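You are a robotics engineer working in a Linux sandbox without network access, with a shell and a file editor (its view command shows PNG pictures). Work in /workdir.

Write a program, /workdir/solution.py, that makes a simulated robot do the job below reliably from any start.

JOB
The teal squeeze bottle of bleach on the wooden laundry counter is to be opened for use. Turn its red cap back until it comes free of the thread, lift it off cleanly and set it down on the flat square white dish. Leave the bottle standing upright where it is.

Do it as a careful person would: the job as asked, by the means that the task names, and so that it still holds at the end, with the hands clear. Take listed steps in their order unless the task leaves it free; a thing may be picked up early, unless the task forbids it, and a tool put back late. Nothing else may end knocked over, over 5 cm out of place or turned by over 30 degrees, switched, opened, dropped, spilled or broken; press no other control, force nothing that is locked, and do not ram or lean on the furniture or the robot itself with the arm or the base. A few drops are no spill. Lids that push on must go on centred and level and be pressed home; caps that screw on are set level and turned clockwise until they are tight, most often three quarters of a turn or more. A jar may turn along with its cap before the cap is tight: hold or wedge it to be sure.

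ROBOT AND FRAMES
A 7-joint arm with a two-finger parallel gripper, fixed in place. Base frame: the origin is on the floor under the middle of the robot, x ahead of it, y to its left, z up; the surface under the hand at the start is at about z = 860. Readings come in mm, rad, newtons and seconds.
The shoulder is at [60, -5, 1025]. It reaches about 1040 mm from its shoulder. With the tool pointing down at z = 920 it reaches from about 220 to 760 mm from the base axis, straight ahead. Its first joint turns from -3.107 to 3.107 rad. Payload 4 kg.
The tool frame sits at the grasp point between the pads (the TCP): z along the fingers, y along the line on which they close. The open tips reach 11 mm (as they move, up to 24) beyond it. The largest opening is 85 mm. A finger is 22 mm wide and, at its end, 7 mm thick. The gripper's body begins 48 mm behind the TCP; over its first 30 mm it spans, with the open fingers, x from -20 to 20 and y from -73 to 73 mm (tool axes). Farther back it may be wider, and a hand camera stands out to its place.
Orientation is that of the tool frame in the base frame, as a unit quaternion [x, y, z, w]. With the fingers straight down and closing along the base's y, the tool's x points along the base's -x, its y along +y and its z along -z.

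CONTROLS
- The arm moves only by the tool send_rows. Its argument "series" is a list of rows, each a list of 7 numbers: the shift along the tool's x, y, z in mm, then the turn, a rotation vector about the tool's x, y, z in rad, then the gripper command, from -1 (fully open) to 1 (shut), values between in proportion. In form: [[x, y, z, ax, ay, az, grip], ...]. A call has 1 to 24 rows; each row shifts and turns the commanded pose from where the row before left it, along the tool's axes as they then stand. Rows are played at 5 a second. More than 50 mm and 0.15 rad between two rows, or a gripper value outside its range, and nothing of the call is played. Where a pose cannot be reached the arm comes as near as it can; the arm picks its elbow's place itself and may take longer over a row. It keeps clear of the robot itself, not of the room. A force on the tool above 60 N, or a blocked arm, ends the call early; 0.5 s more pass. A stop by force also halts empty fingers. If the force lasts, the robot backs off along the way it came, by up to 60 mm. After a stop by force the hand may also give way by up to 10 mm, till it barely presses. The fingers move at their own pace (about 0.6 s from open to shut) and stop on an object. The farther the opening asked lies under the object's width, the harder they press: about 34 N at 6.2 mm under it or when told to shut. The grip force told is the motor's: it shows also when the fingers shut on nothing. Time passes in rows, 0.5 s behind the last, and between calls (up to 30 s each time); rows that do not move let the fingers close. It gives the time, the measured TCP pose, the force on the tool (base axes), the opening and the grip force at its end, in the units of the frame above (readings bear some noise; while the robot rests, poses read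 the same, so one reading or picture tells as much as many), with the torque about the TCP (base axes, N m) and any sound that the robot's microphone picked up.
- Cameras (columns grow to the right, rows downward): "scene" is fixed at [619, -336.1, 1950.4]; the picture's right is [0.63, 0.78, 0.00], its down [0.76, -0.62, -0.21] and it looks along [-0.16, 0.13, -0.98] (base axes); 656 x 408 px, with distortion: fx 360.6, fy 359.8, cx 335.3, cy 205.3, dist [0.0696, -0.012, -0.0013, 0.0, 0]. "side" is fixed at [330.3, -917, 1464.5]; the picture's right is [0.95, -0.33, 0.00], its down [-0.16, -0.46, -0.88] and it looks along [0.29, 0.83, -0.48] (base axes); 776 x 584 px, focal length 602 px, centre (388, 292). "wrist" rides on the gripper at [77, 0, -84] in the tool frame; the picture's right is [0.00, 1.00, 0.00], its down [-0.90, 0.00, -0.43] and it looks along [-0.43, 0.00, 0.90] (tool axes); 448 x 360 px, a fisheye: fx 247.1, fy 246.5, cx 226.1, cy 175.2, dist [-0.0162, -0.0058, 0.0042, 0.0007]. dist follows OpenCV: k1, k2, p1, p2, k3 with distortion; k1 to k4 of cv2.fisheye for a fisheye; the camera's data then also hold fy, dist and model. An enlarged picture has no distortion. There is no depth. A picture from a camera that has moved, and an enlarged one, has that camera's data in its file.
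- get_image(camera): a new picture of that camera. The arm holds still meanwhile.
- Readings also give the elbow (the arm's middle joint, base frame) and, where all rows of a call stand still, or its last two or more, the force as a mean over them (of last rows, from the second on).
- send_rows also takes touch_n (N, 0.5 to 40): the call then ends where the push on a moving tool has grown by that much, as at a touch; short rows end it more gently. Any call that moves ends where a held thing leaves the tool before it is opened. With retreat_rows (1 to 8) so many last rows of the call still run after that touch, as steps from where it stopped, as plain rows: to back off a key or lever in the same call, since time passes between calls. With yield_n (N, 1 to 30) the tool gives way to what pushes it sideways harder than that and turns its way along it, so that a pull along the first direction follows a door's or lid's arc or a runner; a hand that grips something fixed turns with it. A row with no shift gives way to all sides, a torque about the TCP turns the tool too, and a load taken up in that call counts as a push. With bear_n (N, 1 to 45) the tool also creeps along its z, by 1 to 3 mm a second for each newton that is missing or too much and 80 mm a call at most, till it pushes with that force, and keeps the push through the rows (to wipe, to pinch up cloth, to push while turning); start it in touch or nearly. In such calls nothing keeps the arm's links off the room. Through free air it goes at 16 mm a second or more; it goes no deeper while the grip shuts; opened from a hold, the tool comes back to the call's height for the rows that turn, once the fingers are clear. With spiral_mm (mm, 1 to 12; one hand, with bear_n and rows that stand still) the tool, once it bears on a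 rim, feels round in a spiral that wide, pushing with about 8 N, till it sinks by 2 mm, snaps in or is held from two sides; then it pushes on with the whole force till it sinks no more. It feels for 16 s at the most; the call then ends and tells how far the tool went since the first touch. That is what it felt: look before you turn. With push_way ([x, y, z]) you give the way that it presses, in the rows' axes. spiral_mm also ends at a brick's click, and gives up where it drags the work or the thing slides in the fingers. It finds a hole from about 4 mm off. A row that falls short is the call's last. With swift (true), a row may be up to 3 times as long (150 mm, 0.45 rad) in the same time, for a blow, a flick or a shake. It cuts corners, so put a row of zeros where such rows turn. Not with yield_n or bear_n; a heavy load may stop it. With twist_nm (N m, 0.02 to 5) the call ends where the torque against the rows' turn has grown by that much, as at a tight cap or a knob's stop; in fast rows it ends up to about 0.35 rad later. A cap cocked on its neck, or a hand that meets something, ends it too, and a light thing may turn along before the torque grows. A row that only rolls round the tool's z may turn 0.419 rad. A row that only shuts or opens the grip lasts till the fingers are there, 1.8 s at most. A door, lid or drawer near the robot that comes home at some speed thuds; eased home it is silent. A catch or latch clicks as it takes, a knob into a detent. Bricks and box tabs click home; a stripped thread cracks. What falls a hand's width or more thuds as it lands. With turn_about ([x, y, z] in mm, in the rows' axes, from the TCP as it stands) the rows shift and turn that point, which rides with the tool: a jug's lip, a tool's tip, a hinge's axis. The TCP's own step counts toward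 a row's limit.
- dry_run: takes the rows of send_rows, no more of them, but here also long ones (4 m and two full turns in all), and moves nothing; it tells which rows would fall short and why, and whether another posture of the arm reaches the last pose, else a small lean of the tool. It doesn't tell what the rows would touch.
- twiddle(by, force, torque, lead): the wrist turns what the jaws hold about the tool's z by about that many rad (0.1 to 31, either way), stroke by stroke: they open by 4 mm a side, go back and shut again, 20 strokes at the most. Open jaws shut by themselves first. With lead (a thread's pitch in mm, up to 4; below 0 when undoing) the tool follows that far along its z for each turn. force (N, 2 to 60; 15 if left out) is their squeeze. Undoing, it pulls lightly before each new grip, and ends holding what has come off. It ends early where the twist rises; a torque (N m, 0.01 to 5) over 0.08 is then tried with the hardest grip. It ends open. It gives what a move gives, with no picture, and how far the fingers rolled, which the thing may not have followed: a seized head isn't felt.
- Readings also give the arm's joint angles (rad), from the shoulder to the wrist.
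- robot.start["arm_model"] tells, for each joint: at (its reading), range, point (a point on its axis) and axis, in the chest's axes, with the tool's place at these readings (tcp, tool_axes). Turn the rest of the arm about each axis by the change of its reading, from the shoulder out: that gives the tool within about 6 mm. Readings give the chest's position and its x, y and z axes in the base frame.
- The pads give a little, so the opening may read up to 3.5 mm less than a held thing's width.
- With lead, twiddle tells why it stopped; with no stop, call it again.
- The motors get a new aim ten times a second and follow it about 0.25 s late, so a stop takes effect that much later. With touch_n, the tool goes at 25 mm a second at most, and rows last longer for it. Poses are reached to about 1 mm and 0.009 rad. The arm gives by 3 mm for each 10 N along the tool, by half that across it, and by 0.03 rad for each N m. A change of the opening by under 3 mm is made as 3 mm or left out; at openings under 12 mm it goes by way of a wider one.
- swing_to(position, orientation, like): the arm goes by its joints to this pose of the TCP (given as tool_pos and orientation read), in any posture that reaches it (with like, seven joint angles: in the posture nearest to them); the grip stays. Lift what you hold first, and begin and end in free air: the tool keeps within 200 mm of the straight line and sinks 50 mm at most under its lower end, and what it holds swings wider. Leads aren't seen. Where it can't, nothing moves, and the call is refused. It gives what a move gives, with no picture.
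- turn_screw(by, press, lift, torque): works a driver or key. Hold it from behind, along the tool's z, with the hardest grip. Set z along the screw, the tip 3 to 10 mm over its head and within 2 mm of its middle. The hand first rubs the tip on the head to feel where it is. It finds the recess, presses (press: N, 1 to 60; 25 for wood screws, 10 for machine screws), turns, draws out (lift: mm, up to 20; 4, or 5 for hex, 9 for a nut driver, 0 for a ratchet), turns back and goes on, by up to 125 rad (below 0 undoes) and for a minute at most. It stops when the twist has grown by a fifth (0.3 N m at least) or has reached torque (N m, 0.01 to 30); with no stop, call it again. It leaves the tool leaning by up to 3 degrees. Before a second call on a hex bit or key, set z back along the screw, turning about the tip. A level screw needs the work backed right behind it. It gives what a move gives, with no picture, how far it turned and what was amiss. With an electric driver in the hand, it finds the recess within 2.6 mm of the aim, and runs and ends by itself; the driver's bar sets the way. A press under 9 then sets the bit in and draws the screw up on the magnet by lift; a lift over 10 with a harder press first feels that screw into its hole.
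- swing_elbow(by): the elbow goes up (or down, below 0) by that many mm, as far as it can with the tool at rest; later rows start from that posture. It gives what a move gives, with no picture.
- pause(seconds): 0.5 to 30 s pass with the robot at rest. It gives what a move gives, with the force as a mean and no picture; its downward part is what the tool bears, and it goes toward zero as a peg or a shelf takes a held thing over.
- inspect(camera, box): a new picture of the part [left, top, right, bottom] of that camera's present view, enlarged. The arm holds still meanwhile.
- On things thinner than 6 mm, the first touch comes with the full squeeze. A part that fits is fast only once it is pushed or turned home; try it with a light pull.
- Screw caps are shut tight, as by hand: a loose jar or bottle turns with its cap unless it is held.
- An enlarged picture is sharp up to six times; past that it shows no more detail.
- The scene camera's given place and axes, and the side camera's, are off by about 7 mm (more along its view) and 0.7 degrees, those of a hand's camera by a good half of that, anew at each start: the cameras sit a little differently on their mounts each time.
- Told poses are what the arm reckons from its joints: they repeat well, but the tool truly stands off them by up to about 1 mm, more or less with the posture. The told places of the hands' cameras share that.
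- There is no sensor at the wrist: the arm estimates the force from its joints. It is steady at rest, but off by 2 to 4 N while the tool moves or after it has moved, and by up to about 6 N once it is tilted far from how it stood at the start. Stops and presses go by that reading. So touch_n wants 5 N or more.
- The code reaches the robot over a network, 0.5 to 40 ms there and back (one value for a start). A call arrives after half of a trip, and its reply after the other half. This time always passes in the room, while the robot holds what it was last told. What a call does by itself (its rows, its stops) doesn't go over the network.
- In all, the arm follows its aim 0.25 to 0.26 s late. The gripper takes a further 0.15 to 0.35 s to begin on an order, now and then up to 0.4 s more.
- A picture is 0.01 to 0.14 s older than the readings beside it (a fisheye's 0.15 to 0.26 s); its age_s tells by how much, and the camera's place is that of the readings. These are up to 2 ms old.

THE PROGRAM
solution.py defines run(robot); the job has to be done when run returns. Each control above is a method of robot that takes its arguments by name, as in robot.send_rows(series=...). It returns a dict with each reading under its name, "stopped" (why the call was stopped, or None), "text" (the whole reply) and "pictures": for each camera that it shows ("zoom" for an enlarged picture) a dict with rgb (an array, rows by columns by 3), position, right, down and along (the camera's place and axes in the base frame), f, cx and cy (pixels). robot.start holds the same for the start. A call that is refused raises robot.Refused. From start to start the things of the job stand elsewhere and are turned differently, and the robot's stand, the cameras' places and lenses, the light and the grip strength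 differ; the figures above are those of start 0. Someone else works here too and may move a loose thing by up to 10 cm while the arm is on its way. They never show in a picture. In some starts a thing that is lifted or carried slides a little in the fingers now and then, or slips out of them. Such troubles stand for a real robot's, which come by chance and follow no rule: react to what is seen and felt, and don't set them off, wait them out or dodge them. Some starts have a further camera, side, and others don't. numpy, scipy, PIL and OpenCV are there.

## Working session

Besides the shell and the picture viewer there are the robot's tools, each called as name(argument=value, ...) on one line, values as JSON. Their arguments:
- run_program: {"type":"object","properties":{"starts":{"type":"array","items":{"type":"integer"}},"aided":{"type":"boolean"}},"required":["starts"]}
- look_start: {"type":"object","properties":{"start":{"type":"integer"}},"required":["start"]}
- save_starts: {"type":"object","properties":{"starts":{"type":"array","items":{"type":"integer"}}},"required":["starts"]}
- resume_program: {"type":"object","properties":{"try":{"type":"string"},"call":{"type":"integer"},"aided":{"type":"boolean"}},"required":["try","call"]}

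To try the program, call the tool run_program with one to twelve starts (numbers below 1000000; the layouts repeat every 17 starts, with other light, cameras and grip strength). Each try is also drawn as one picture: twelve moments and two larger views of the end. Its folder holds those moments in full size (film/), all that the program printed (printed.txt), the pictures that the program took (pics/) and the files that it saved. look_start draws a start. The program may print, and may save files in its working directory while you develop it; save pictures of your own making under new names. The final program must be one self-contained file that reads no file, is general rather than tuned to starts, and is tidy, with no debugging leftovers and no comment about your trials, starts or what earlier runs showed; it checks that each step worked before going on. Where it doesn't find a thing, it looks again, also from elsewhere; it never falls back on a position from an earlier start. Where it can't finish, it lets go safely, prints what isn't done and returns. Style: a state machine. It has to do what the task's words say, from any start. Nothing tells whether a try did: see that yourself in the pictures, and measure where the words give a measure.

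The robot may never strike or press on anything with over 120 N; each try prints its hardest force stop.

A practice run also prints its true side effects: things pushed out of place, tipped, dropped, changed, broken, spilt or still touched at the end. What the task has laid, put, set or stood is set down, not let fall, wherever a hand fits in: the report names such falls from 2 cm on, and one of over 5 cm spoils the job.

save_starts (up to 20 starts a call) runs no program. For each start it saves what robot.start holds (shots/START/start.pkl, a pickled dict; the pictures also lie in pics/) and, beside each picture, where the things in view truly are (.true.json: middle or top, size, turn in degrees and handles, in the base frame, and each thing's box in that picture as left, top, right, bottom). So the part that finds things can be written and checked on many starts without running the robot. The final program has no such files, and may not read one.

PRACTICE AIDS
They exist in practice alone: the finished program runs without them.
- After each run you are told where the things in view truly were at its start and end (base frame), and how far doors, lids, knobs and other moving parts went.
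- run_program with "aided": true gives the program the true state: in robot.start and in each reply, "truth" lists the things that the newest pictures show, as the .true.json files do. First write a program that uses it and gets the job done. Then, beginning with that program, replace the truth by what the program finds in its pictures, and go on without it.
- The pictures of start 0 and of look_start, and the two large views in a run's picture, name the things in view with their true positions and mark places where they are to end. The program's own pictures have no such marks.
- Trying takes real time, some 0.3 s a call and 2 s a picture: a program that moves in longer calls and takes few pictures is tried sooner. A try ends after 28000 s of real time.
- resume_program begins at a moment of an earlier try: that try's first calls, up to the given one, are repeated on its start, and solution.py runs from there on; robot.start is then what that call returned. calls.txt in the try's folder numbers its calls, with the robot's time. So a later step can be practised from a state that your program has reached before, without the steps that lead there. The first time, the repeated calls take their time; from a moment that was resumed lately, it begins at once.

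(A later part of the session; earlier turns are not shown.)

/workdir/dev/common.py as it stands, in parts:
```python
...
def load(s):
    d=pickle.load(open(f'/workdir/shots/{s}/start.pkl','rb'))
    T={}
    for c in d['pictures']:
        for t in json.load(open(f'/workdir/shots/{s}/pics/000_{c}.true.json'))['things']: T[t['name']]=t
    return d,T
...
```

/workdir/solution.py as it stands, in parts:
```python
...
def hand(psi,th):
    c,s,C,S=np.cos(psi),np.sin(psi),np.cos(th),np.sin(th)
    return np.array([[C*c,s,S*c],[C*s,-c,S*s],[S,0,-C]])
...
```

View /tmp/m.png

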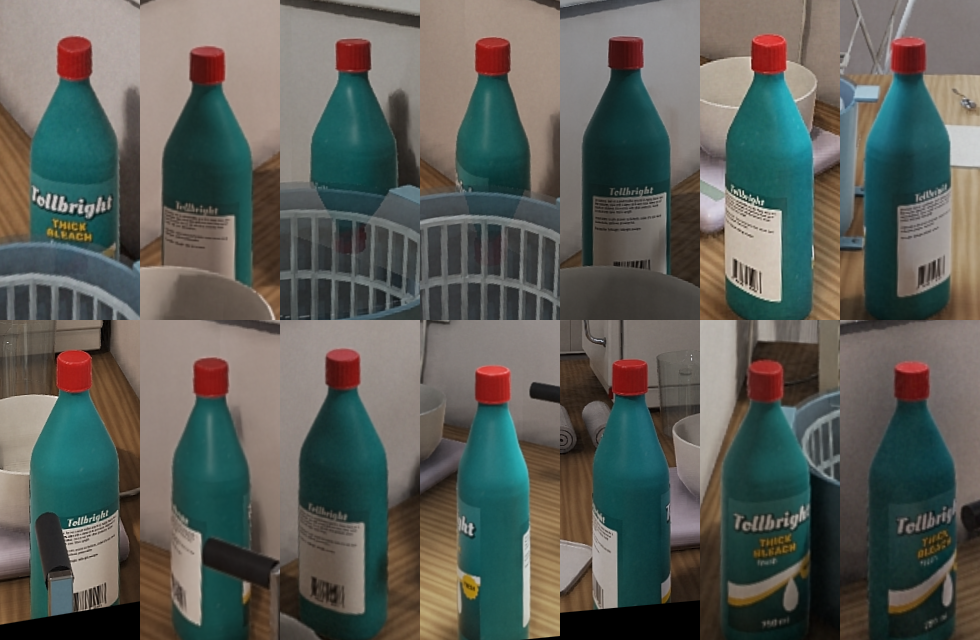

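```bash
cd /workdir; cat > src/main.py <<'EOF'
"""Open the bleach bottle: unscrew its red cap and set it down on the white dish.

One arm cannot hold the bottle, so it pins it instead: the hand lies on top of the cap, presses
the bottle onto the counter and turns the cap by friction. The freed cap is then pinched, lifted
straight off and set down by touch. Lengths are in mm, angles in rad and forces in N.
"""
from collections import Counter, namedtuple

import cv2
import numpy as np
from scipy.spatial.transform import Rotation

UP = np.array([0.0, 0.0, 1.0])
COUNTER_Z = 860.0
CAP_WIDTH, CAP_HEIGHT = 36.0, 28.0
CAP_TOP_Z = COUNTER_Z + 266.0
# The bottle's cross-sections: height over the counter and the two half widths.
BOTTLE_RINGS = ((0, 42.5, 33.5), (140, 42.5, 33.5), (153, 42.5, 33.5), (166, 42.0, 33.0),
                (200, 26.5, 22.0), (228, 14.0, 14.0))
BOTTLE_WEIGHT = 6.5
DISH_HALF, DISH_RIM_Z = 55.0, COUNTER_Z + 7.0

WIDE_OPEN = 85.0
PINCH_POINT = np.array([0.0, 0.0, 8.0])  # on the pads, in the tool frame
HARD_PRESS, LIGHT_PRESS = 55.0, 20.0
HARD_STROKE = 0.45
THREAD_TURN = 1.25 * 2 * np.pi

Pose = namedtuple("Pose", "position axes")
Spot = namedtuple("Spot", "ray size teal outline")

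# How the hand lies on the cap: its tilt from the vertical, the point that touches (tool frame),
# its opening, how far it may sweep and look to either side, and the (back, up) offsets of the
# poses from which it surveys the bottle and from which it comes in.
Stance = namedtuple("Stance", "tilt contact opening sweep spread lookout entry")
PALM = Stance(0.0, np.array([0.0, 0.0, -48.0]), WIDE_OPEN, 2.2, 1.0, (0, 115), (0, 65))
KNUCKLES = Stance(np.radians(81), np.array([-15.0, 0.0, -28.0]), 24.0, 0.45, 0.6, (135, 50), (55, 13))


class Unfinished(Exception):
    """The job cannot be carried further."""


# ---------------------------------------------------------------------------------- geometry

def turn(vector):
    return Rotation.from_rotvec(vector).as_matrix()


def turn_vector(matrix):
    return Rotation.from_matrix(matrix).as_rotvec()


def toward(heading):
    return np.array([np.cos(heading), np.sin(heading), 0.0])


def at_height(point, z):
    return np.array([point[0], point[1], z])


def apart(a, b):
    """The level distance between two points."""
    return float(np.hypot(a[0] - b[0], a[1] - b[1]))


def hand_axes(heading, tilt):
    """Fingers tilted from straight down toward the heading, with the camera on the upper side."""
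    z = np.sin(tilt) * toward(heading) - np.cos(tilt) * UP
    y = toward(heading - np.pi / 2)
    return np.column_stack([np.cross(y, z), y, z])


def moved(pose, shift):
    return Pose(pose.position + shift, pose.axes)


# ------------------------------------------------------------------------------------ vision

class View:
    """A picture with its camera's geometry."""

    def __init__(self, picture):
        self.rgb = cv2.GaussianBlur(np.asarray(picture["rgb"], np.float32), (0, 0), 0.8)
        self.eye = np.array(picture["position"], float)
        self.axes = np.array([picture[key] for key in ("right", "down", "along")], float)
        self.focal = np.array([picture["f"], picture.get("fy", picture["f"])], float)
        self.centre = np.array([picture["cx"], picture["cy"]], float)
        self.fisheye = picture.get("model") == "fisheye"
        self.dist = np.array(picture.get("dist", np.zeros(5)), float)
        r, g, b = cv2.split(self.rgb)
        self.red = np.minimum(r - np.maximum(g, b), r - 2 * g + b) > 0.33 * (r + 15)
        self.teal = np.minimum(g, b) - r > 0.35 * (np.maximum(g, b) + 10)

    def project(self, points):
        """Pixels of base-frame points; those far out of view land outside the picture."""
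        local = (np.atleast_2d(points) - self.eye) @ self.axes.T
        flat = local[:, :2] / np.maximum(local[:, 2:], 1e-6)
        radius = np.linalg.norm(flat, axis=1, keepdims=True) + 1e-9
        if self.fisheye:
            angle = np.arctan(radius)
            flat = flat * angle / radius * np.polyval([*self.dist[::-1], 1], angle ** 2)
        else:
            k1, k2, p1, p2, k3 = self.dist
            skew = np.array([p2, p1])
            gain = np.polyval([k3, k2, k1, 1], radius ** 2) + 2 * (flat @ skew)[:, None]
            flat = np.where(radius < 1.5, flat * gain + skew * radius ** 2, 9.0)
        return flat * self.focal + self.centre

    def rays(self, pixels):
        matrix = np.array([[self.focal[0], 0, self.centre[0]], [0, self.focal[1], self.centre[1]], [0, 0, 1]])
        lens = cv2.fisheye if self.fisheye else cv2
        flat = lens.undistortPoints(np.array(pixels, float).reshape(-1, 1, 2), matrix, self.dist)[:, 0]
        rays = np.column_stack([flat, np.ones(len(flat))]) @ self.axes
        return rays / np.linalg.norm(rays, axis=1, keepdims=True)

    def meet(self, ray, z):
        """Where a ray of this camera crosses a height."""
        return self.eye + ray * (z - self.eye[2]) / min(ray[2], -1e-6)

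    def sample(self, image, points):
        """An image's values at a grid of base-frame points, zero out of view."""
        pixels = self.project(points.reshape(-1, 3)).reshape(*points.shape[:2], 2)
        return cv2.remap(image.astype(np.float32), pixels.astype(np.float32), None, cv2.INTER_LINEAR)


def level_grid(centre, half, cell, z):
    steps = np.arange(-(half // cell), half // cell + 1) * cell
    x, y = np.meshgrid(centre[0] + steps, centre[1] + steps)
    return np.dstack([x, y, np.full(x.shape, z)])


def red_spots(view):
    """Red patches: middle ray, angular size, share of teal around them and outline rays."""
    spots = []
    for contour in cv2.findContours(view.red.astype(np.uint8), cv2.RETR_EXTERNAL, cv2.CHAIN_APPROX_NONE)[0]:
        if cv2.contourArea(contour) < 20:
            continue
        hull = cv2.convexHull(contour)
        outline = view.rays(hull)
        frame = np.linalg.svd(outline)[2]
        frame *= np.sign(frame[0] @ outline[0])
        local = outline @ frame.T
        moments = cv2.moments((local[:, 1:] / local[:, :1]).astype(np.float32))
        ray = np.array([moments["m00"], moments["m10"], moments["m01"]]) @ frame
        patch = cv2.fillConvexPoly(np.zeros(view.red.shape, np.uint8), hull, 1)
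        reach = int(np.sqrt(patch.sum())) | 1
        around = cv2.dilate(patch, np.ones((reach, reach), np.uint8)) > patch
        spots.append(Spot(ray / np.linalg.norm(ray), np.sqrt(moments["m00"]), view.teal[around].mean(), outline))
    return spots


def find_cap(view, z, on_bottle):
    """The middle of a red thing of the cap's size at this height, or None."""
    for spot in sorted(red_spots(view), key=lambda spot: -spot.size):
        middle = view.meet(spot.ray, z)
        width = spot.size * np.linalg.norm(middle - view.eye)
        if 0.68 * CAP_WIDTH < width < 1.25 * CAP_WIDTH and (spot.teal > 0.04 or not on_bottle):
            return middle
    return None


def find_dish(view, centre, half):
    """The middle of an even, colourless square of the dish's size that stands out, or None."""
    cell = 3.0
    grid = level_grid(centre, half, cell, DISH_RIM_Z)
    colour = np.log(view.sample(view.rgb, grid) + 8)
    usable = cv2.erode((view.sample(~view.red, grid) > 0.99).astype(np.float32), np.ones((5, 5), np.uint8))
    tint = colour[..., 2] - colour[..., 0]
    white = 0.5 * colour[..., 2] - np.abs(tint - 0.1)
    kernel = level_grid((0, 0), 90, cell, 0)

    def mean(image, region, unseen):
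        weights = (region / region.sum()).astype(np.float32)
        share = cv2.filter2D(usable, -1, weights)
        return np.where(share > 0.4, cv2.filter2D(image * usable, -1, weights) / np.maximum(share, 0.4), unseen)

    score = np.full(tint.shape, -np.inf)
    for angle in np.radians(np.arange(0, 90, 7.5)):
        steps = []
        for side, end in np.ndindex(4, 2):
            out = kernel @ toward(angle + side * np.pi / 2) - DISH_HALF
            along = kernel @ toward(angle + (side + 2 * end + 1) * np.pi / 2)
            strip = (along >= 0) & (along < DISH_HALF - 10)
            step = (mean(white, strip & (out > -13) & (out < -2), np.nan)
                    - mean(white, strip & (out > 2) & (out < 11), np.nan))
            steps.append(np.nan_to_num(step))
        score = np.maximum(score, np.sort(steps, axis=0)[:4].mean(axis=0))
    floor = np.linalg.norm(kernel, axis=2) < DISH_HALF - 9
    level = mean(tint, floor, 1.0)
    spread = np.sqrt(np.maximum(mean(tint ** 2, floor, 1.0) - level ** 2, 0))
    score -= 2 * spread + 2 * np.maximum(np.abs(level) - 0.3, 0)
    return grid.reshape(-1, 3)[score.argmax()] if score.max() > 0.2 else None


def outline_misfit(view, foot, yaws):
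    """For each yaw, by how many mm the teal outline above the labels misses the bottle's shape."""
    teal = view.teal.astype(np.uint8)
    depth = cv2.distanceTransform(teal, cv2.DIST_L2, 5) - cv2.distanceTransform(1 - teal, cv2.DIST_L2, 5)
    depth *= np.linalg.norm(at_height(foot, COUNTER_Z + 170) - view.eye) / view.focal[0]
    circle = np.array([toward(angle) for angle in np.radians(np.arange(0, 360, 4))])
    rounded = np.sign(circle) * np.abs(circle) ** 0.8
    shape = np.vstack([rounded * [a, b, 0] + height * UP for height, a, b in BOTTLE_RINGS])
    misfits = []
    for yaw in yaws:
        points = at_height(foot, COUNTER_Z) + shape @ turn(yaw * UP).T
        corners = points[cv2.convexHull(view.project(points).astype(np.float32), returnPoints=False)[:, 0]]
        edge = np.vstack([np.linspace(a, b, 1 + int(np.linalg.norm(b - a) / 4), endpoint=False)
                          for a, b in zip(corners, np.roll(corners, -1, axis=0))])
        gaps = view.sample(depth, edge[None, np.abs(edge[:, 2] - COUNTER_Z - 170) < 35])
        misfits.append(np.minimum(np.abs(gaps - np.clip(np.median(gaps), -2, 2)), 4).mean())
    return np.array(misfits)


def clutter(view, dish, heading):
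    """How much stands beside the dish on one side; blue and teal things, the tall ones, weigh most."""
    out, across = np.meshgrid(np.arange(80, 165, 5), np.arange(-70, 71, 5))
    points = dish + out[..., None] * toward(heading) + across[..., None] * toward(heading + np.pi / 2)
    tint = np.log((view.rgb[..., 2] + 8) / (view.rgb[..., 0] + 8))
    white = np.median(view.sample(tint, level_grid(dish, 30, 5, DISH_RIM_Z)))
    return float(np.clip(view.sample(tint, points) - white + 0.15, 0, 1).mean())


# --------------------------------------------------------------------------------------- arm

class Kinematics:
    """The arm's reach, and how it gives under load."""

    JOINT_STIFFNESS = 900.0  # N m per rad
    GIVE_ACROSS, GIVE_ALONG, GIVE_TURN = 0.15, 0.3, 0.03
    WRIST_REACH = 700.0

    def __init__(self, start):
        model, chest = start["arm_model"], np.array(start["chest axes"], float)
        self.rest = np.array(model["at"], float)
        self.limits = np.array(model["range"], float)
        self.points = np.array(model["point"]) @ chest + start["chest position"]
        self.hinges = np.array(model["axis"]) @ chest
        self.tool = Pose(np.array(model["tcp"]) @ chest + start["chest position"],
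                         turn(turn_vector((np.array(model["tool_axes"]) @ chest).T)))
        self.shoulder = at_height(self.points[0], self.points[1][2])
        self.hand_length = (self.tool.position - self.points[5]) @ self.tool.axes[:, 2]

    def forward(self, joints):
        """The tool's pose and Jacobian (metres and rad)."""
        axes, shift, points, hinges = np.eye(3), np.zeros(3), [], []
        for point, hinge, swivel in zip(self.points, self.hinges, turn(self.hinges * (joints - self.rest)[:, None])):
            points.append(axes @ point + shift)
            hinges.append(axes @ hinge)
            shift, axes = shift + axes @ (point - swivel @ point), axes @ swivel
        pose = Pose(axes @ self.tool.position + shift, axes @ self.tool.axes)
        return pose, np.hstack([np.cross(hinges, pose.position - points) / 1000, hinges]).T

    def solve(self, pose, joints):
        """Joint angles for a pose, near the given ones."""
        for _ in range(40):
            now, jacobian = self.forward(joints)
            error = np.r_[(pose.position - now.position) / 1000, turn_vector(pose.axes @ now.axes.T)]
            if np.linalg.norm(error) < 1e-3:
                break
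            step = jacobian.T @ np.linalg.solve(jacobian @ jacobian.T + 1e-4 * np.eye(6), error)
            joints = np.clip(joints + step / max(1, np.abs(step).max() / 0.3), *self.limits.T)
        return joints

    def heading(self, point):
        return float(np.arctan2(point[1] - self.shoulder[1], point[0] - self.shoulder[0]))

    def posture(self, pose):
        """Joint angles with the elbow up and the wrist's rolls in mid range."""
        return self.solve(pose, np.array([-self.heading(pose.position), 0.4, 0, 1.5, 0, 0.5, 0]))

    def reaches(self, pose):
        wrist = pose.position - self.hand_length * pose.axes[:, 2]
        return np.linalg.norm(wrist - self.shoulder) < self.WRIST_REACH

    def least_tilt(self, point):
        """The steepest hand that reaches a point."""
        for tilt in np.radians(np.arange(0, 66, 5)):
            if self.reaches(Pose(point, hand_axes(self.heading(point), tilt))):
                return tilt
        raise Unfinished("a place that the hand has to get to is out of reach")

    def loaded(self, pose, joints, contact, force, torque=0.0):
        """The pose to command so that the tool stays at `pose` while it presses down and twists."""
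        push, along = -force * UP, pose.axes[:, 2]
        moment = np.cross(pose.axes @ contact / 1000, push) + torque * UP
        jacobian = self.forward(self.solve(pose, joints))[1]
        sag = jacobian @ jacobian.T @ np.r_[push, moment] / self.JOINT_STIFFNESS
        give = self.GIVE_ACROSS * push + (self.GIVE_ALONG - self.GIVE_ACROSS) * (push @ along) * along
        return Pose(pose.position + 1000 * sag[:3] + give, turn(sag[3:] + self.GIVE_TURN * moment) @ pose.axes)


class Arm:
    """Moves by base-frame poses; keeps the commanded pose (aim) and the last readings."""

    def __init__(self, robot):
        self.robot = robot
        self.model = Kinematics(robot.start)
        self.opening = WIDE_OPEN
        self.read(robot.start)
        self.aim = self.pose

    def read(self, reply):
        self.pose = Pose(np.array(reply["tool_pos"], float), Rotation.from_quat(reply["orientation"]).as_matrix())
        self.joints = np.array(reply["joint angles"], float)
        self.support = reply["ft_force"][2]
        self.width = reply["width"]
        if reply["stopped"]:
            self.aim = self.pose
        return not reply["stopped"]

    def play(self, poses, **options):
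        """Play one row for each pose. False if the arm was stopped."""
        rows = []
        for pose in poses:
            shift = self.aim.axes.T @ (pose.position - self.aim.position)
            twist = turn_vector(self.aim.axes.T @ pose.axes)
            rows.append([*shift.tolist(), *twist.tolist(), 1 - 2 * self.opening / WIDE_OPEN])
            self.aim = pose
        return all(self.read(self.robot.send_rows(series=rows[first:first + 24], **options))
                   for first in range(0, len(rows), 24))

    def move(self, *goals, step=20.0, twist=0.12, rest=0, **options):
        """Go through the goals in straight lines, then rest for some rows."""
        poses, last = [], self.aim
        for goal in goals:
            shift, spin = goal.position - last.position, turn_vector(goal.axes @ last.axes.T)
            count = int(max(np.linalg.norm(shift) / step, np.linalg.norm(spin) / twist)) + 1
            poses += [Pose(last.position + part * shift, turn(part * spin) @ last.axes)
                      for part in np.arange(1, count + 1) / count]
            last = goal
        return self.play(poses + [last] * rest, **options)

    def travel(self, *goals, **options):
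        """Move through free air and come to rest. True if the tool stands at the last goal."""
        self.aim = self.pose
        if not self.move(*goals, rest=2, **options):
            return False
        if self.misses(goals[-1], 1.2):
            self.aim = self.pose
            self.move(goals[-1], rest=2, **options)
        return not self.misses(goals[-1], 4.0)

    def misses(self, goal, tolerance):
        return (np.linalg.norm(goal.position - self.pose.position) > tolerance
                or np.linalg.norm(turn_vector(goal.axes @ self.pose.axes.T)) > tolerance / 120)

    def swing(self, pose):
        self.read(self.robot.swing_to(position=pose.position.tolist(),
                                      orientation=Rotation.from_matrix(pose.axes).as_quat().tolist(),
                                      like=self.model.posture(pose).tolist()))
        self.aim = self.pose
        return not self.misses(pose, 8.0)

    def set_opening(self, opening):
        if opening != self.opening:
            self.opening = opening
            self.play([self.aim] * 3)

    def holds_cap(self):
        return self.opening == 0 and CAP_HEIGHT - 6 < self.width < CAP_WIDTH + 10

    def look(self, camera):
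        return View(self.robot.get_image(camera=camera)["pictures"][camera])


# --------------------------------------------------------------------------------------- job

class Job:
    """The state machine: each state is a method that returns the next one, or None at the end."""

    MOST_VISITS = 8
    CLEAR_Z = CAP_TOP_Z + 110  # from here the hand may swing over everything on the counter

    def __init__(self, robot):
        self.robot = robot
        self.arm = Arm(robot)
        self.model = self.arm.model
        self.ahead = self.model.heading(self.arm.pose.position)
        self.fixed_cameras = [name for name in ("scene", "side") if name in robot.start["pictures"]]
        self.to_do = ["unscrew the cap", "lift it off", "set it on the dish"]
        self.top = None          # the middle of the cap's top while it is on the bottle
        self.stance = None
        self.sight_error = None  # the wrist camera's error, ahead and to the left
        self.first_yaw = None
        self.yaw = None
        self.idle_support = 0.0  # the upward force that is read with a free hand
        self.hard_press = HARD_PRESS
        self.turn_left = THREAD_TURN
        self.pinch_tilt = None
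        self.dish = None
        self.dish_view = None

    def run(self):
        state, visits = self.find_bottle, Counter()
        try:
            while state:
                visits[state] += 1
                if visits[state] > self.MOST_VISITS:
                    raise Unfinished(f"the step '{state.__name__}' keeps failing")
                state = state()
            print("Done: the cap lies on the dish and the bottle stands open in its place.")
        except (Unfinished, self.robot.Refused) as reason:
            self.let_go()
            print(f"Not done: {', '.join(self.to_do)} ({reason}).")

    # ---- states

    def find_bottle(self):
        middle = self.search(lambda view: find_cap(view, CAP_TOP_Z - CAP_HEIGHT / 2, True), "the capped bottle")
        self.top = at_height(middle, CAP_TOP_Z)
        self.stance = PALM
        if not self.model.reaches(self.on_cap(0, 0, self.CLEAR_Z - CAP_TOP_Z)):
            self.stance = KNUCKLES
        self.take_stance()
        return self.measure_bottle

    def measure_bottle(self):
        if not self.survey():
            return self.find_bottle
        self.first_yaw = self.yaw
        return self.loosen

    def loosen(self):
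        """Break the cap loose under a hard press, then try whether a light one is enough."""
        if not self.land():
            return self.measure_bottle
        if self.bear_on(-HARD_STROKE) and self.hard_stroke(-HARD_STROKE) and self.hard_stroke(0.0):
            self.ease_off(HARD_STROKE)
            self.loosened = self.light_stroke(0.0, HARD_STROKE)
        else:
            self.loosened = False
            self.hard_press -= 2.5
        self.leave_cap()
        return self.check_loose

    def check_loose(self):
        """The cap has turned on its thread if the bottle has not turned with it."""
        before = self.top
        if not self.survey():
            return self.find_bottle
        if apart(before, self.top) > 15:
            return self.measure_bottle
        if abs(self.bottle_turn()) > np.radians(15):
            return self.turn_bottle_back
        return self.unscrew if self.loosened else self.loosen

    def turn_bottle_back(self):
        if not self.land():
            return self.measure_bottle
        half = self.bottle_turn() / 2
        for _ in range(2):
            self.light_stroke(half / 2, -half / 2)
        self.leave_cap()
        self.loosened = False
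        return self.check_loose

    def unscrew(self):
        if not self.land():
            return self.measure_bottle
        count = int(np.ceil(self.turn_left / (2 * self.stance.sweep)))
        half = self.turn_left / count / 2
        turned = all(self.light_stroke(-half, half) for _ in range(count))
        self.leave_cap()
        return self.pinch_cap if turned else self.check_loose

    def pinch_cap(self):
        if not self.survey():
            return self.find_bottle
        self.pinch_tilt = self.model.least_tilt(self.top + 45 * UP)
        heading = self.model.heading(self.top)
        pinch = self.pinch_pose(self.top, heading)
        if self.stance is KNUCKLES:
            self.swing_over(moved(pinch, -110 * toward(heading)))
        self.go(moved(pinch, 45 * UP))
        self.arm.set_opening(60.0)
        middle = find_cap(self.arm.look("wrist"), self.top[2] - CAP_HEIGHT / 2, False)
        if middle is None or apart(middle, self.top) > 16:
            return self.find_bottle
        if not self.arm.travel(pinch, step=5, touch_n=10):
            return self.find_bottle
        self.arm.move(moved(pinch, 12 * UP), step=3, rest=3)
        self.idle_support = self.arm.support
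        self.arm.move(pinch, step=4, rest=1)
        self.arm.set_opening(0.0)
        if self.arm.holds_cap():
            return self.lift_cap
        self.release()
        return self.find_bottle

    def lift_cap(self):
        """Pull a little first: a cap that is still on its thread brings the bottle's weight along."""
        pinch = self.arm.aim
        self.arm.move(moved(pinch, 12 * UP), step=3, rest=3)
        if self.arm.support < self.idle_support - 0.55 * BOTTLE_WEIGHT:
            self.arm.move(pinch, step=2, rest=1)
            self.release()
            self.turn_left = np.pi
            self.take_stance()
            return self.check_loose
        self.arm.move(moved(pinch, 45 * UP), step=5)
        self.to_do = ["set the cap on the dish"]
        return self.find_dish if self.arm.holds_cap() else self.find_lost_cap

    def find_dish(self):
        self.dish = self.search(lambda view: find_dish(view, self.model.shoulder + 300 * toward(self.ahead), 720),
                                "the dish")
        return self.aim_at_dish if self.arm.holds_cap() else self.find_lost_cap

    def aim_at_dish(self):
        self.dish_view = self.look_down(self.dish)
        if not self.arm.holds_cap():
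            return self.find_lost_cap
        dish = find_dish(self.dish_view, self.dish, 240)
        if dish is None:
            self.stand_aside()
            return self.find_dish
        shift, self.dish = apart(dish, self.dish), dish
        return self.set_down if shift < 40 else self.aim_at_dish

    def set_down(self):
        rest = self.pinch_pose(at_height(self.dish, COUNTER_Z + CAP_HEIGHT), self.clearest_heading())
        above = moved(rest, (self.arm.pose.position[2] - rest.position[2]) * UP)
        while not self.model.reaches(above) and above.position[2] > rest.position[2] + 60:
            above = moved(above, -10 * UP)
        if self.arm.travel(above) and self.arm.travel(moved(rest, 25 * UP), touch_n=12):
            self.arm.move(moved(rest, -12 * UP), step=1.6, touch_n=6)
        if not self.arm.holds_cap():
            return self.find_lost_cap
        if not -8 < self.arm.pose.position[2] - rest.position[2] < 22:
            self.arm.travel(above)
            return self.aim_at_dish
        self.release()
        self.go(above)
        return self.verify

    def verify(self):
        view = self.look_down(self.dish)
        dish = find_dish(view, self.dish, 240)
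        cap = find_cap(view, COUNTER_Z + 3 + CAP_HEIGHT / 2, False)
        if cap is None or dish is None or apart(cap, dish) > DISH_HALF - CAP_WIDTH / 2:
            return self.find_lost_cap
        return None

    def find_lost_cap(self):
        raise Unfinished("the cap is lost")

    # ---- looking

    def search(self, finder, name):
        """Look with the fixed cameras; failing that, again with all cameras from several places."""
        for offset in (None, 0.0, -0.7, 0.7):
            cameras = self.fixed_cameras
            if offset is not None:
                heading = self.ahead + offset
                lookout = at_height(self.model.shoulder + 450 * toward(heading), self.CLEAR_Z + 60)
                self.swing_over(Pose(lookout, hand_axes(heading, np.radians(35))))
                self.arm.move(rest=2)
                cameras = cameras + ["wrist"]
            for camera in cameras:
                found = finder(self.arm.look(camera))
                if found is not None:
                    return found
        raise Unfinished(f"{name} is not to be seen")

    def sight_cap(self, yaw, offset):
        self.go(self.on_cap(yaw, *offset))
        view = self.arm.look("wrist")
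        return view, find_cap(view, self.top[2] - CAP_HEIGHT / 2, True)

    def survey(self):
        """Measure the cap's place and the bottle's yaw from three sides.

        The camera's own error turns with the hand, which tells it apart from the cap's place.
        """
        self.arm.set_opening(WIDE_OPEN)
        for _ in range(4):
            heading = self.model.heading(self.top)
            yaws = np.array([1, 0, -1]) * self.stance.spread
            sights = [self.sight_cap(yaw, self.stance.lookout) for yaw in yaws]
            if sights[-1][1] is None or apart(sights[-1][1], self.top) > 45:
                return False
            if any(middle is None for _, middle in sights):
                continue
            seen = np.array([complex(*middle[:2]) for _, middle in sights])
            terms = np.column_stack([np.ones(3), np.exp(1j * (heading + yaws))])
            place, self.sight_error = fit = np.linalg.lstsq(terms, seen, rcond=None)[0]
            before, self.top = self.top, np.array([place.real, place.imag, self.top[2]])
            if np.abs(terms @ fit - seen).max() < 1.5 and apart(before, self.top) < 12:
                turns = np.radians(np.arange(0, 180, 3))
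                self.yaw = turns[sum(outline_misfit(view, middle, turns) for view, middle in sights).argmin()]
                return True
        return False

    def bottle_turn(self):
        """How far the oval bottle has turned; it looks the same after half a turn."""
        return (self.yaw - self.first_yaw + np.pi / 3) % np.pi - np.pi / 3

    def look_down(self, place):
        heading = self.model.heading(place)
        point = at_height(place - 30 * toward(heading), CAP_TOP_Z + 60)
        self.arm.travel(Pose(point, hand_axes(heading, self.model.least_tilt(point))))
        return self.arm.look("wrist")

    def clearest_heading(self):
        """The hand's heading at the dish that keeps its overhanging side off the things nearby."""
        radial = self.model.heading(self.dish)
        if self.pinch_tilt > np.radians(12):
            offsets, overhang = (-0.9, 0.9, -1.3, 1.3), np.pi
        else:
            offsets, overhang = (-2.5, 2.5, -1.6, 1.6, -0.8, 0.8, 0.0), 0.0
        return min((radial + offset for offset in offsets),
                   key=lambda heading: round(clutter(self.dish_view, self.dish, heading + overhang), 2))

    # ---- moving

    def go(self, *goals, **options):
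        if not self.arm.travel(*goals, **options):
            raise Unfinished("the arm is hindered on its way")

    def rise(self):
        """Get to the clear height, drawing in toward the robot where the wall may be near."""
        now = self.arm.pose
        inward = -toward(self.model.heading(now.position))
        back = np.clip(apart(now.position, self.model.shoulder) - 520, 0, 70)
        if now.position[2] < self.CLEAR_Z - 5:
            goal = Pose(at_height(now.position + back * inward, self.CLEAR_Z), now.axes)
            while not self.model.reaches(goal):
                goal = moved(goal, 10 * inward)
            self.arm.travel(goal)

    def swing_over(self, pose):
        self.rise()
        if not self.arm.swing(moved(pose, max(self.CLEAR_Z - pose.position[2], 0) * UP)):
            raise Unfinished("the arm is hindered on its way")

    def take_stance(self):
        self.swing_over(self.on_cap(0.0, self.stance.lookout[0] + 60, self.stance.lookout[1]))

    def stand_aside(self):
        heading = self.model.heading(self.dish)
        heading += 0.7 if heading < self.ahead else -0.7
        self.swing_over(Pose(self.model.shoulder + 380 * toward(heading), hand_axes(heading, 0.0)))

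    def on_cap(self, yaw, back=0.0, up=0.0):
        """The pose in which the hand lies on the cap, or one that is offset from it."""
        heading = self.model.heading(self.top) + yaw
        axes = hand_axes(heading, self.stance.tilt)
        return Pose(self.top - axes @ self.stance.contact - back * toward(heading) + up * UP, axes)

    def pressing(self, yaw, force, torque=0.0):
        return self.model.loaded(self.on_cap(yaw), self.arm.joints, self.stance.contact, force, torque)

    def contact_height(self):
        return (self.arm.pose.position + self.arm.pose.axes @ self.stance.contact)[2]

    def land(self):
        """Take a last look, feel for the cap's top and hover over it. False if it isn't there."""
        _, middle = self.sight_cap(0.0, self.stance.entry)
        error = self.sight_error * np.exp(1j * self.model.heading(self.top))
        if middle is None or apart(middle[:2] - [error.real, error.imag], self.top) > 8:
            return False
        self.arm.set_opening(self.stance.opening)
        felt = self.arm.travel(self.on_cap(0.0, up=6), step=5, touch_n=10)
        self.idle_support = self.arm.support
        felt = felt and not self.arm.move(self.on_cap(0.0, up=-14), step=2, touch_n=7)
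        if felt and abs(self.contact_height() - self.top[2]) < 5:
            self.top = at_height(self.top, self.contact_height())
            self.go(self.on_cap(0.0, up=5))
            return True
        self.leave_cap()
        return False

    def leave_cap(self):
        self.arm.travel(moved(self.arm.pose, max(self.top[2] + 5 - self.contact_height(), 0) * UP))
        self.hover_to(0.0)
        self.go(self.on_cap(0.0, *self.stance.entry), self.on_cap(0.0, *self.stance.lookout), step=12)

    def hover_to(self, yaw):
        """Swing the hand round the cap's axis, just clear of its top."""
        now = turn_vector(self.arm.pose.axes @ self.on_cap(0.0).axes.T)[2]
        yaws = np.linspace(now, yaw, 2 + int(abs(yaw - now) / 0.13))
        return self.arm.move(*(self.on_cap(part, up=5) for part in yaws), twist=0.14)

    def bear_on(self, yaw):
        """Press lightly on the cap; True if it is felt to bear the hand."""
        return (self.hover_to(yaw)
                and self.arm.move(self.on_cap(yaw), self.pressing(yaw, LIGHT_PRESS), step=6, rest=1)
                and self.arm.support - self.idle_support > LIGHT_PRESS / 2)

    def ease_off(self, yaw):
        return self.arm.move(self.on_cap(yaw), self.on_cap(yaw, up=5), step=8)

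    def hard_stroke(self, start):
        """Press hard, turn and ease off again, all in one call: the arm gives too far to rest so."""
        force, end = self.hard_press - max(self.idle_support - 1, 0), start + HARD_STROKE
        poses = [self.pressing(start, part * force) for part in (0.6, 0.8, 0.92, 0.98, 1, 1)]
        poses += [self.pressing(yaw, force, 0.4) for yaw in [*np.linspace(start, end, 13), end]]
        poses += [self.pressing(end, load) for load in (0.75 * force, 0.5 * force, LIGHT_PRESS, LIGHT_PRESS)]
        return self.arm.play(poses)

    def light_stroke(self, start, end):
        """Turn the loosened cap, following it up its thread."""
        yaws = np.linspace(start, end, 2 + int(abs(end - start) / 0.1))
        if not (self.bear_on(start) and self.arm.play([self.pressing(yaw, LIGHT_PRESS) for yaw in yaws[1:]])):
            return False
        if abs(self.contact_height() - self.top[2]) > 5:
            return False
        self.top = at_height(self.top, self.contact_height())
        return self.ease_off(end)

    def pinch_pose(self, top, heading):
        """The pads on the sides of a standing cap, their tips just short of its lower edge."""
        axes = hand_axes(heading, self.pinch_tilt)
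        return Pose(at_height(top - axes @ PINCH_POINT, top[2] - 1.5), axes)

    def release(self):
        self.arm.set_opening(56.0)
        self.arm.move(moved(self.arm.aim, 45 * UP), step=8)

    def let_go(self):
        pass


def run(robot):
    Job(robot).run()
EOF
cat > dev/hooks.py <<'EOF'


# ======== dev hooks
import pickle as _pk
np.set_printoptions(precision=1,suppress=True,linewidth=200)
class _Spy:
    def __init__(s,r): s.r=r; s.start=r.start; s.Refused=r.Refused; s.T={}; s.n=0; s.pics=[]; s.f=open('log.txt','w'); s.take(r.start); s.b0=dict(s.T)
    def take(s,o):
        for t in (o.get('truth') or []):
            if isinstance(t,dict): s.T[t['name']]=t
    def tr(s):
        b,l,d=(s.T.get(k) for k in('thick bleach bottle','lid','tablet dish')); o=''
        if b: o+=f" B={b['centre'][0]:.0f},{b['centre'][1]:.0f},{b['centre'][2]:.0f} y{b['yaw']:.0f} t{b['tilt']}"
        if b and l: o+=f" L={l['centre'][0]:.0f},{l['centre'][1]:.0f},{l['centre'][2]:.0f} rel{(l['yaw']-b['yaw']+5)%360-5:.0f} t{l['tilt']}"
        if d: o+=f" D={d['centre'][0]:.0f},{d['centre'][1]:.0f}"
        return o
    def log(s,*a): print(*a,file=s.f,flush=True)
    def __getattr__(s,k):
        def f(**kw):
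            o=getattr(s.r,k)(**kw); s.n+=1; s.take(o)
            if 'tool_pos' in o: s.log(s.n,k[:5],len(kw.get('series',[])),f"t={o['t']}",np.array(o['tool_pos']),'F',np.array(o['ft_force']),f"w={o['width']}/{o['finger_force']}",'q',np.array(o['joint angles']),s.tr(),o['stopped'] or '')
            else:
                s.log(s.n,k,kw.get('camera'),s.tr())
                if 'pictures' in o: s.pics.append((s.n,s.state,kw.get('camera'),list(o['pictures'].values())[0],dict(s.T)))
            return o
        return f
def run(robot):
    spy=_Spy(robot); job=Job(spy); seq=[]
    def wrap(n):
        g=getattr(job,n)
        def f():
            spy.state=n; spy.log('==',n); seq.append(n); r=g()
            spy.log('   ->',n,'top',job.top,'yaw',None if job.yaw is None else round(np.degrees(job.yaw)),'err',job.sight_error and np.round(job.sight_error,1),'dish',job.dish,'idle',job.idle_support,spy.tr()); return r
        f.__name__=n; setattr(job,n,f)
    names=list(Job.__dict__); 
    for n in names[names.index('find_bottle'):names.index('search')]: wrap(n)
    try: job.run()
    finally:
        print(' '.join(seq)); _pk.dump(spy.pics,open('pics.pkl','wb'))
EOF
cat src/main.py dev/hooks.py > solution.py; python3 - <<'EOF'
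import sys,time; sys.path[:0]=['/workdir/dev','/workdir/src']
from common import load
from main import *
E=[]
for s in range(0,77,1):
    d,T=load(s); K=Kinematics(d); v=View(d['pictures']['scene']); t=time.time()
    c=find_cap(v,1112,True); di=find_dish(v,K.shoulder+300*toward(K.heading(d['tool_pos'])),720)
    v=View(d['pictures']['side']); c2=find_cap(v,1112,True)
    E.append([apart(c,T['thick bleach bottle']['centre']),apart(di,T['tablet dish']['centre']),-1 if c2 is None else apart(c2,T['thick bleach bottle']['centre'])])
print(np.max(E,0),np.min(E,0),time.time()-t,K.shoulder,K.hand_length)
EOF
```

```text
[20.62015845 24.95644208 53.86596941] [0.73931025 0.7359148  1.39273137] 3.271235227584839 [ 5.9900e+01 -9.4000e-02  1.0249e+03] 309.50047789608976
```

run_program(starts=[0,5], aided=true)

```text
start 0: the program ran to its end; ended at 317 s after 164 calls; force stops 0; side effects: none; picture: runs/028_start0/film.png
truly, at the start (base frame, mm): thick bleach bottle middle [744.0, -331.0, 991.0], turned -45.0 degrees; tablet dish middle [322.0, -342.0, 864.0], turned 3.0 degrees; hand spa dial middle [528.0, 65.0, 897.0], turned to 0.0 degrees (shut 0.0, open 120.0); bath thermometer middle [376.0, 280.0, 868.0], turned -90.0 degrees; rolled face cloth middle [454.0, 353.0, 886.0]; thermometer button middle [376.0, 364.0, 878.0], slid to -0.0 (shut 0.0, open 3.0)
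truly, at the end (base frame, mm): thick bleach bottle middle [744.0, -330.0, 991.0], turned -39.0 degrees; tablet dish middle [322.0, -342.0, 864.0], turned 3.0 degrees; lid middle [323.0, -346.0, 878.0], turned 98.0 degrees; spin dryer crank middle [599.0, -304.0, 1013.0], turned to 0.0 degrees (shut 0.0, open 360.0); spin dryer lid middle [577.0, -502.0, 1014.0], turned to -0.0 degrees (shut 0.0, open 95.0); spin dryer basket middle [581.0, -502.0, 932.0], turned to 0.0 degrees (shut 0.0, open 360.0)
truly, parts that move: hand spa dial turns from 0 (shut) to 120 (open) degrees: 0 at the start, 0 to 0 on the way, 0 at the end; thermometer button slides from 0 (shut) to 3 (open) mm: -0 at the start, -0 to -0 on the way, -0 at the end; spin dryer crank turns from 0 (shut) to 360 (open) degrees: 0 at the start, 0 to 0 on the way, 0 at the end; spin dryer lid turns from 0 (shut) to 95 (open) degrees: -0 at the start, -0 to -0 on the way, -0 at the end; spin dryer basket turns from 0 (shut) to 360 (open) degrees: 0 at the start, 0 to 0 on the way, 0 at the end
Done: the cap lies on the dish and the bottle stands open in its place.
find_bottle measure_bottle loosen check_loose turn_bottle_back check_loose loosen check_loose unscrew pinch_cap lift_cap find_dish aim_at_dish set_down verify

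start 5: the program ran to its end; ended at 186 s after 83 calls; force stops 0; side effects: none; picture: runs/028_start5/film.png
truly, at the start (base frame, mm): thick bleach bottle middle [524.0, -137.0, 991.0], turned 99.0 degrees; tablet dish middle [410.0, -297.0, 864.0], turned 93.0 degrees; hand spa dial middle [572.0, 141.0, 897.0], turned to 0.0 degrees (shut 0.0, open 120.0); bath thermometer middle [387.0, 327.0, 868.0], turned -81.0 degrees; rolled face cloth middle [451.0, 412.0, 886.0]; thermometer button middle [373.0, 410.0, 878.0], slid to -0.0 (shut 0.0, open 3.0); lid middle [524.0, -137.0, 1112.0], turned 99.0 degrees; rolled face cloth middle [536.0, 419.0, 886.0]
truly, at the end (base frame, mm): thick bleach bottle middle [524.0, -137.0, 991.0], turned 100.0 degrees; tablet dish middle [410.0, -297.0, 864.0], turned 93.0 degrees; lid middle [412.0, -292.0, 878.0], turned 143.0 degrees; spin dryer crank middle [705.0, -211.0, 1013.0], turned to 0.0 degrees (shut 0.0, open 360.0); spin dryer lid middle [716.0, -410.0, 1014.0], turned to -0.0 degrees (shut 0.0, open 95.0); spin dryer basket middle [720.0, -410.0, 932.0], turned to 0.0 degrees (shut 0.0, open 360.0)
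truly, parts that move: hand spa dial turns from 0 (shut) to 120 (open) degrees: 0 at the start, 0 to 0 on the way, 0 at the end; thermometer button slides from 0 (shut) to 3 (open) mm: -0 at the start, -0 to -0 on the way, -0 at the end; spin dryer crank turns from 0 (shut) to 360 (open) degrees: 0 at the start, 0 to 0 on the way, 0 at the end; spin dryer lid turns from 0 (shut) to 95 (open) degrees: -0 at the start, -0 to -0 on the way, -0 at the end; spin dryer basket turns from 0 (shut) to 360 (open) degrees: 0 at the start, 0 to 0 on the way, 0 at the end
Done: the cap lies on the dish and the bottle stands open in its place.
find_bottle measure_bottle loosen check_loose unscrew pinch_cap lift_cap find_dish aim_at_dish set_down verify
```

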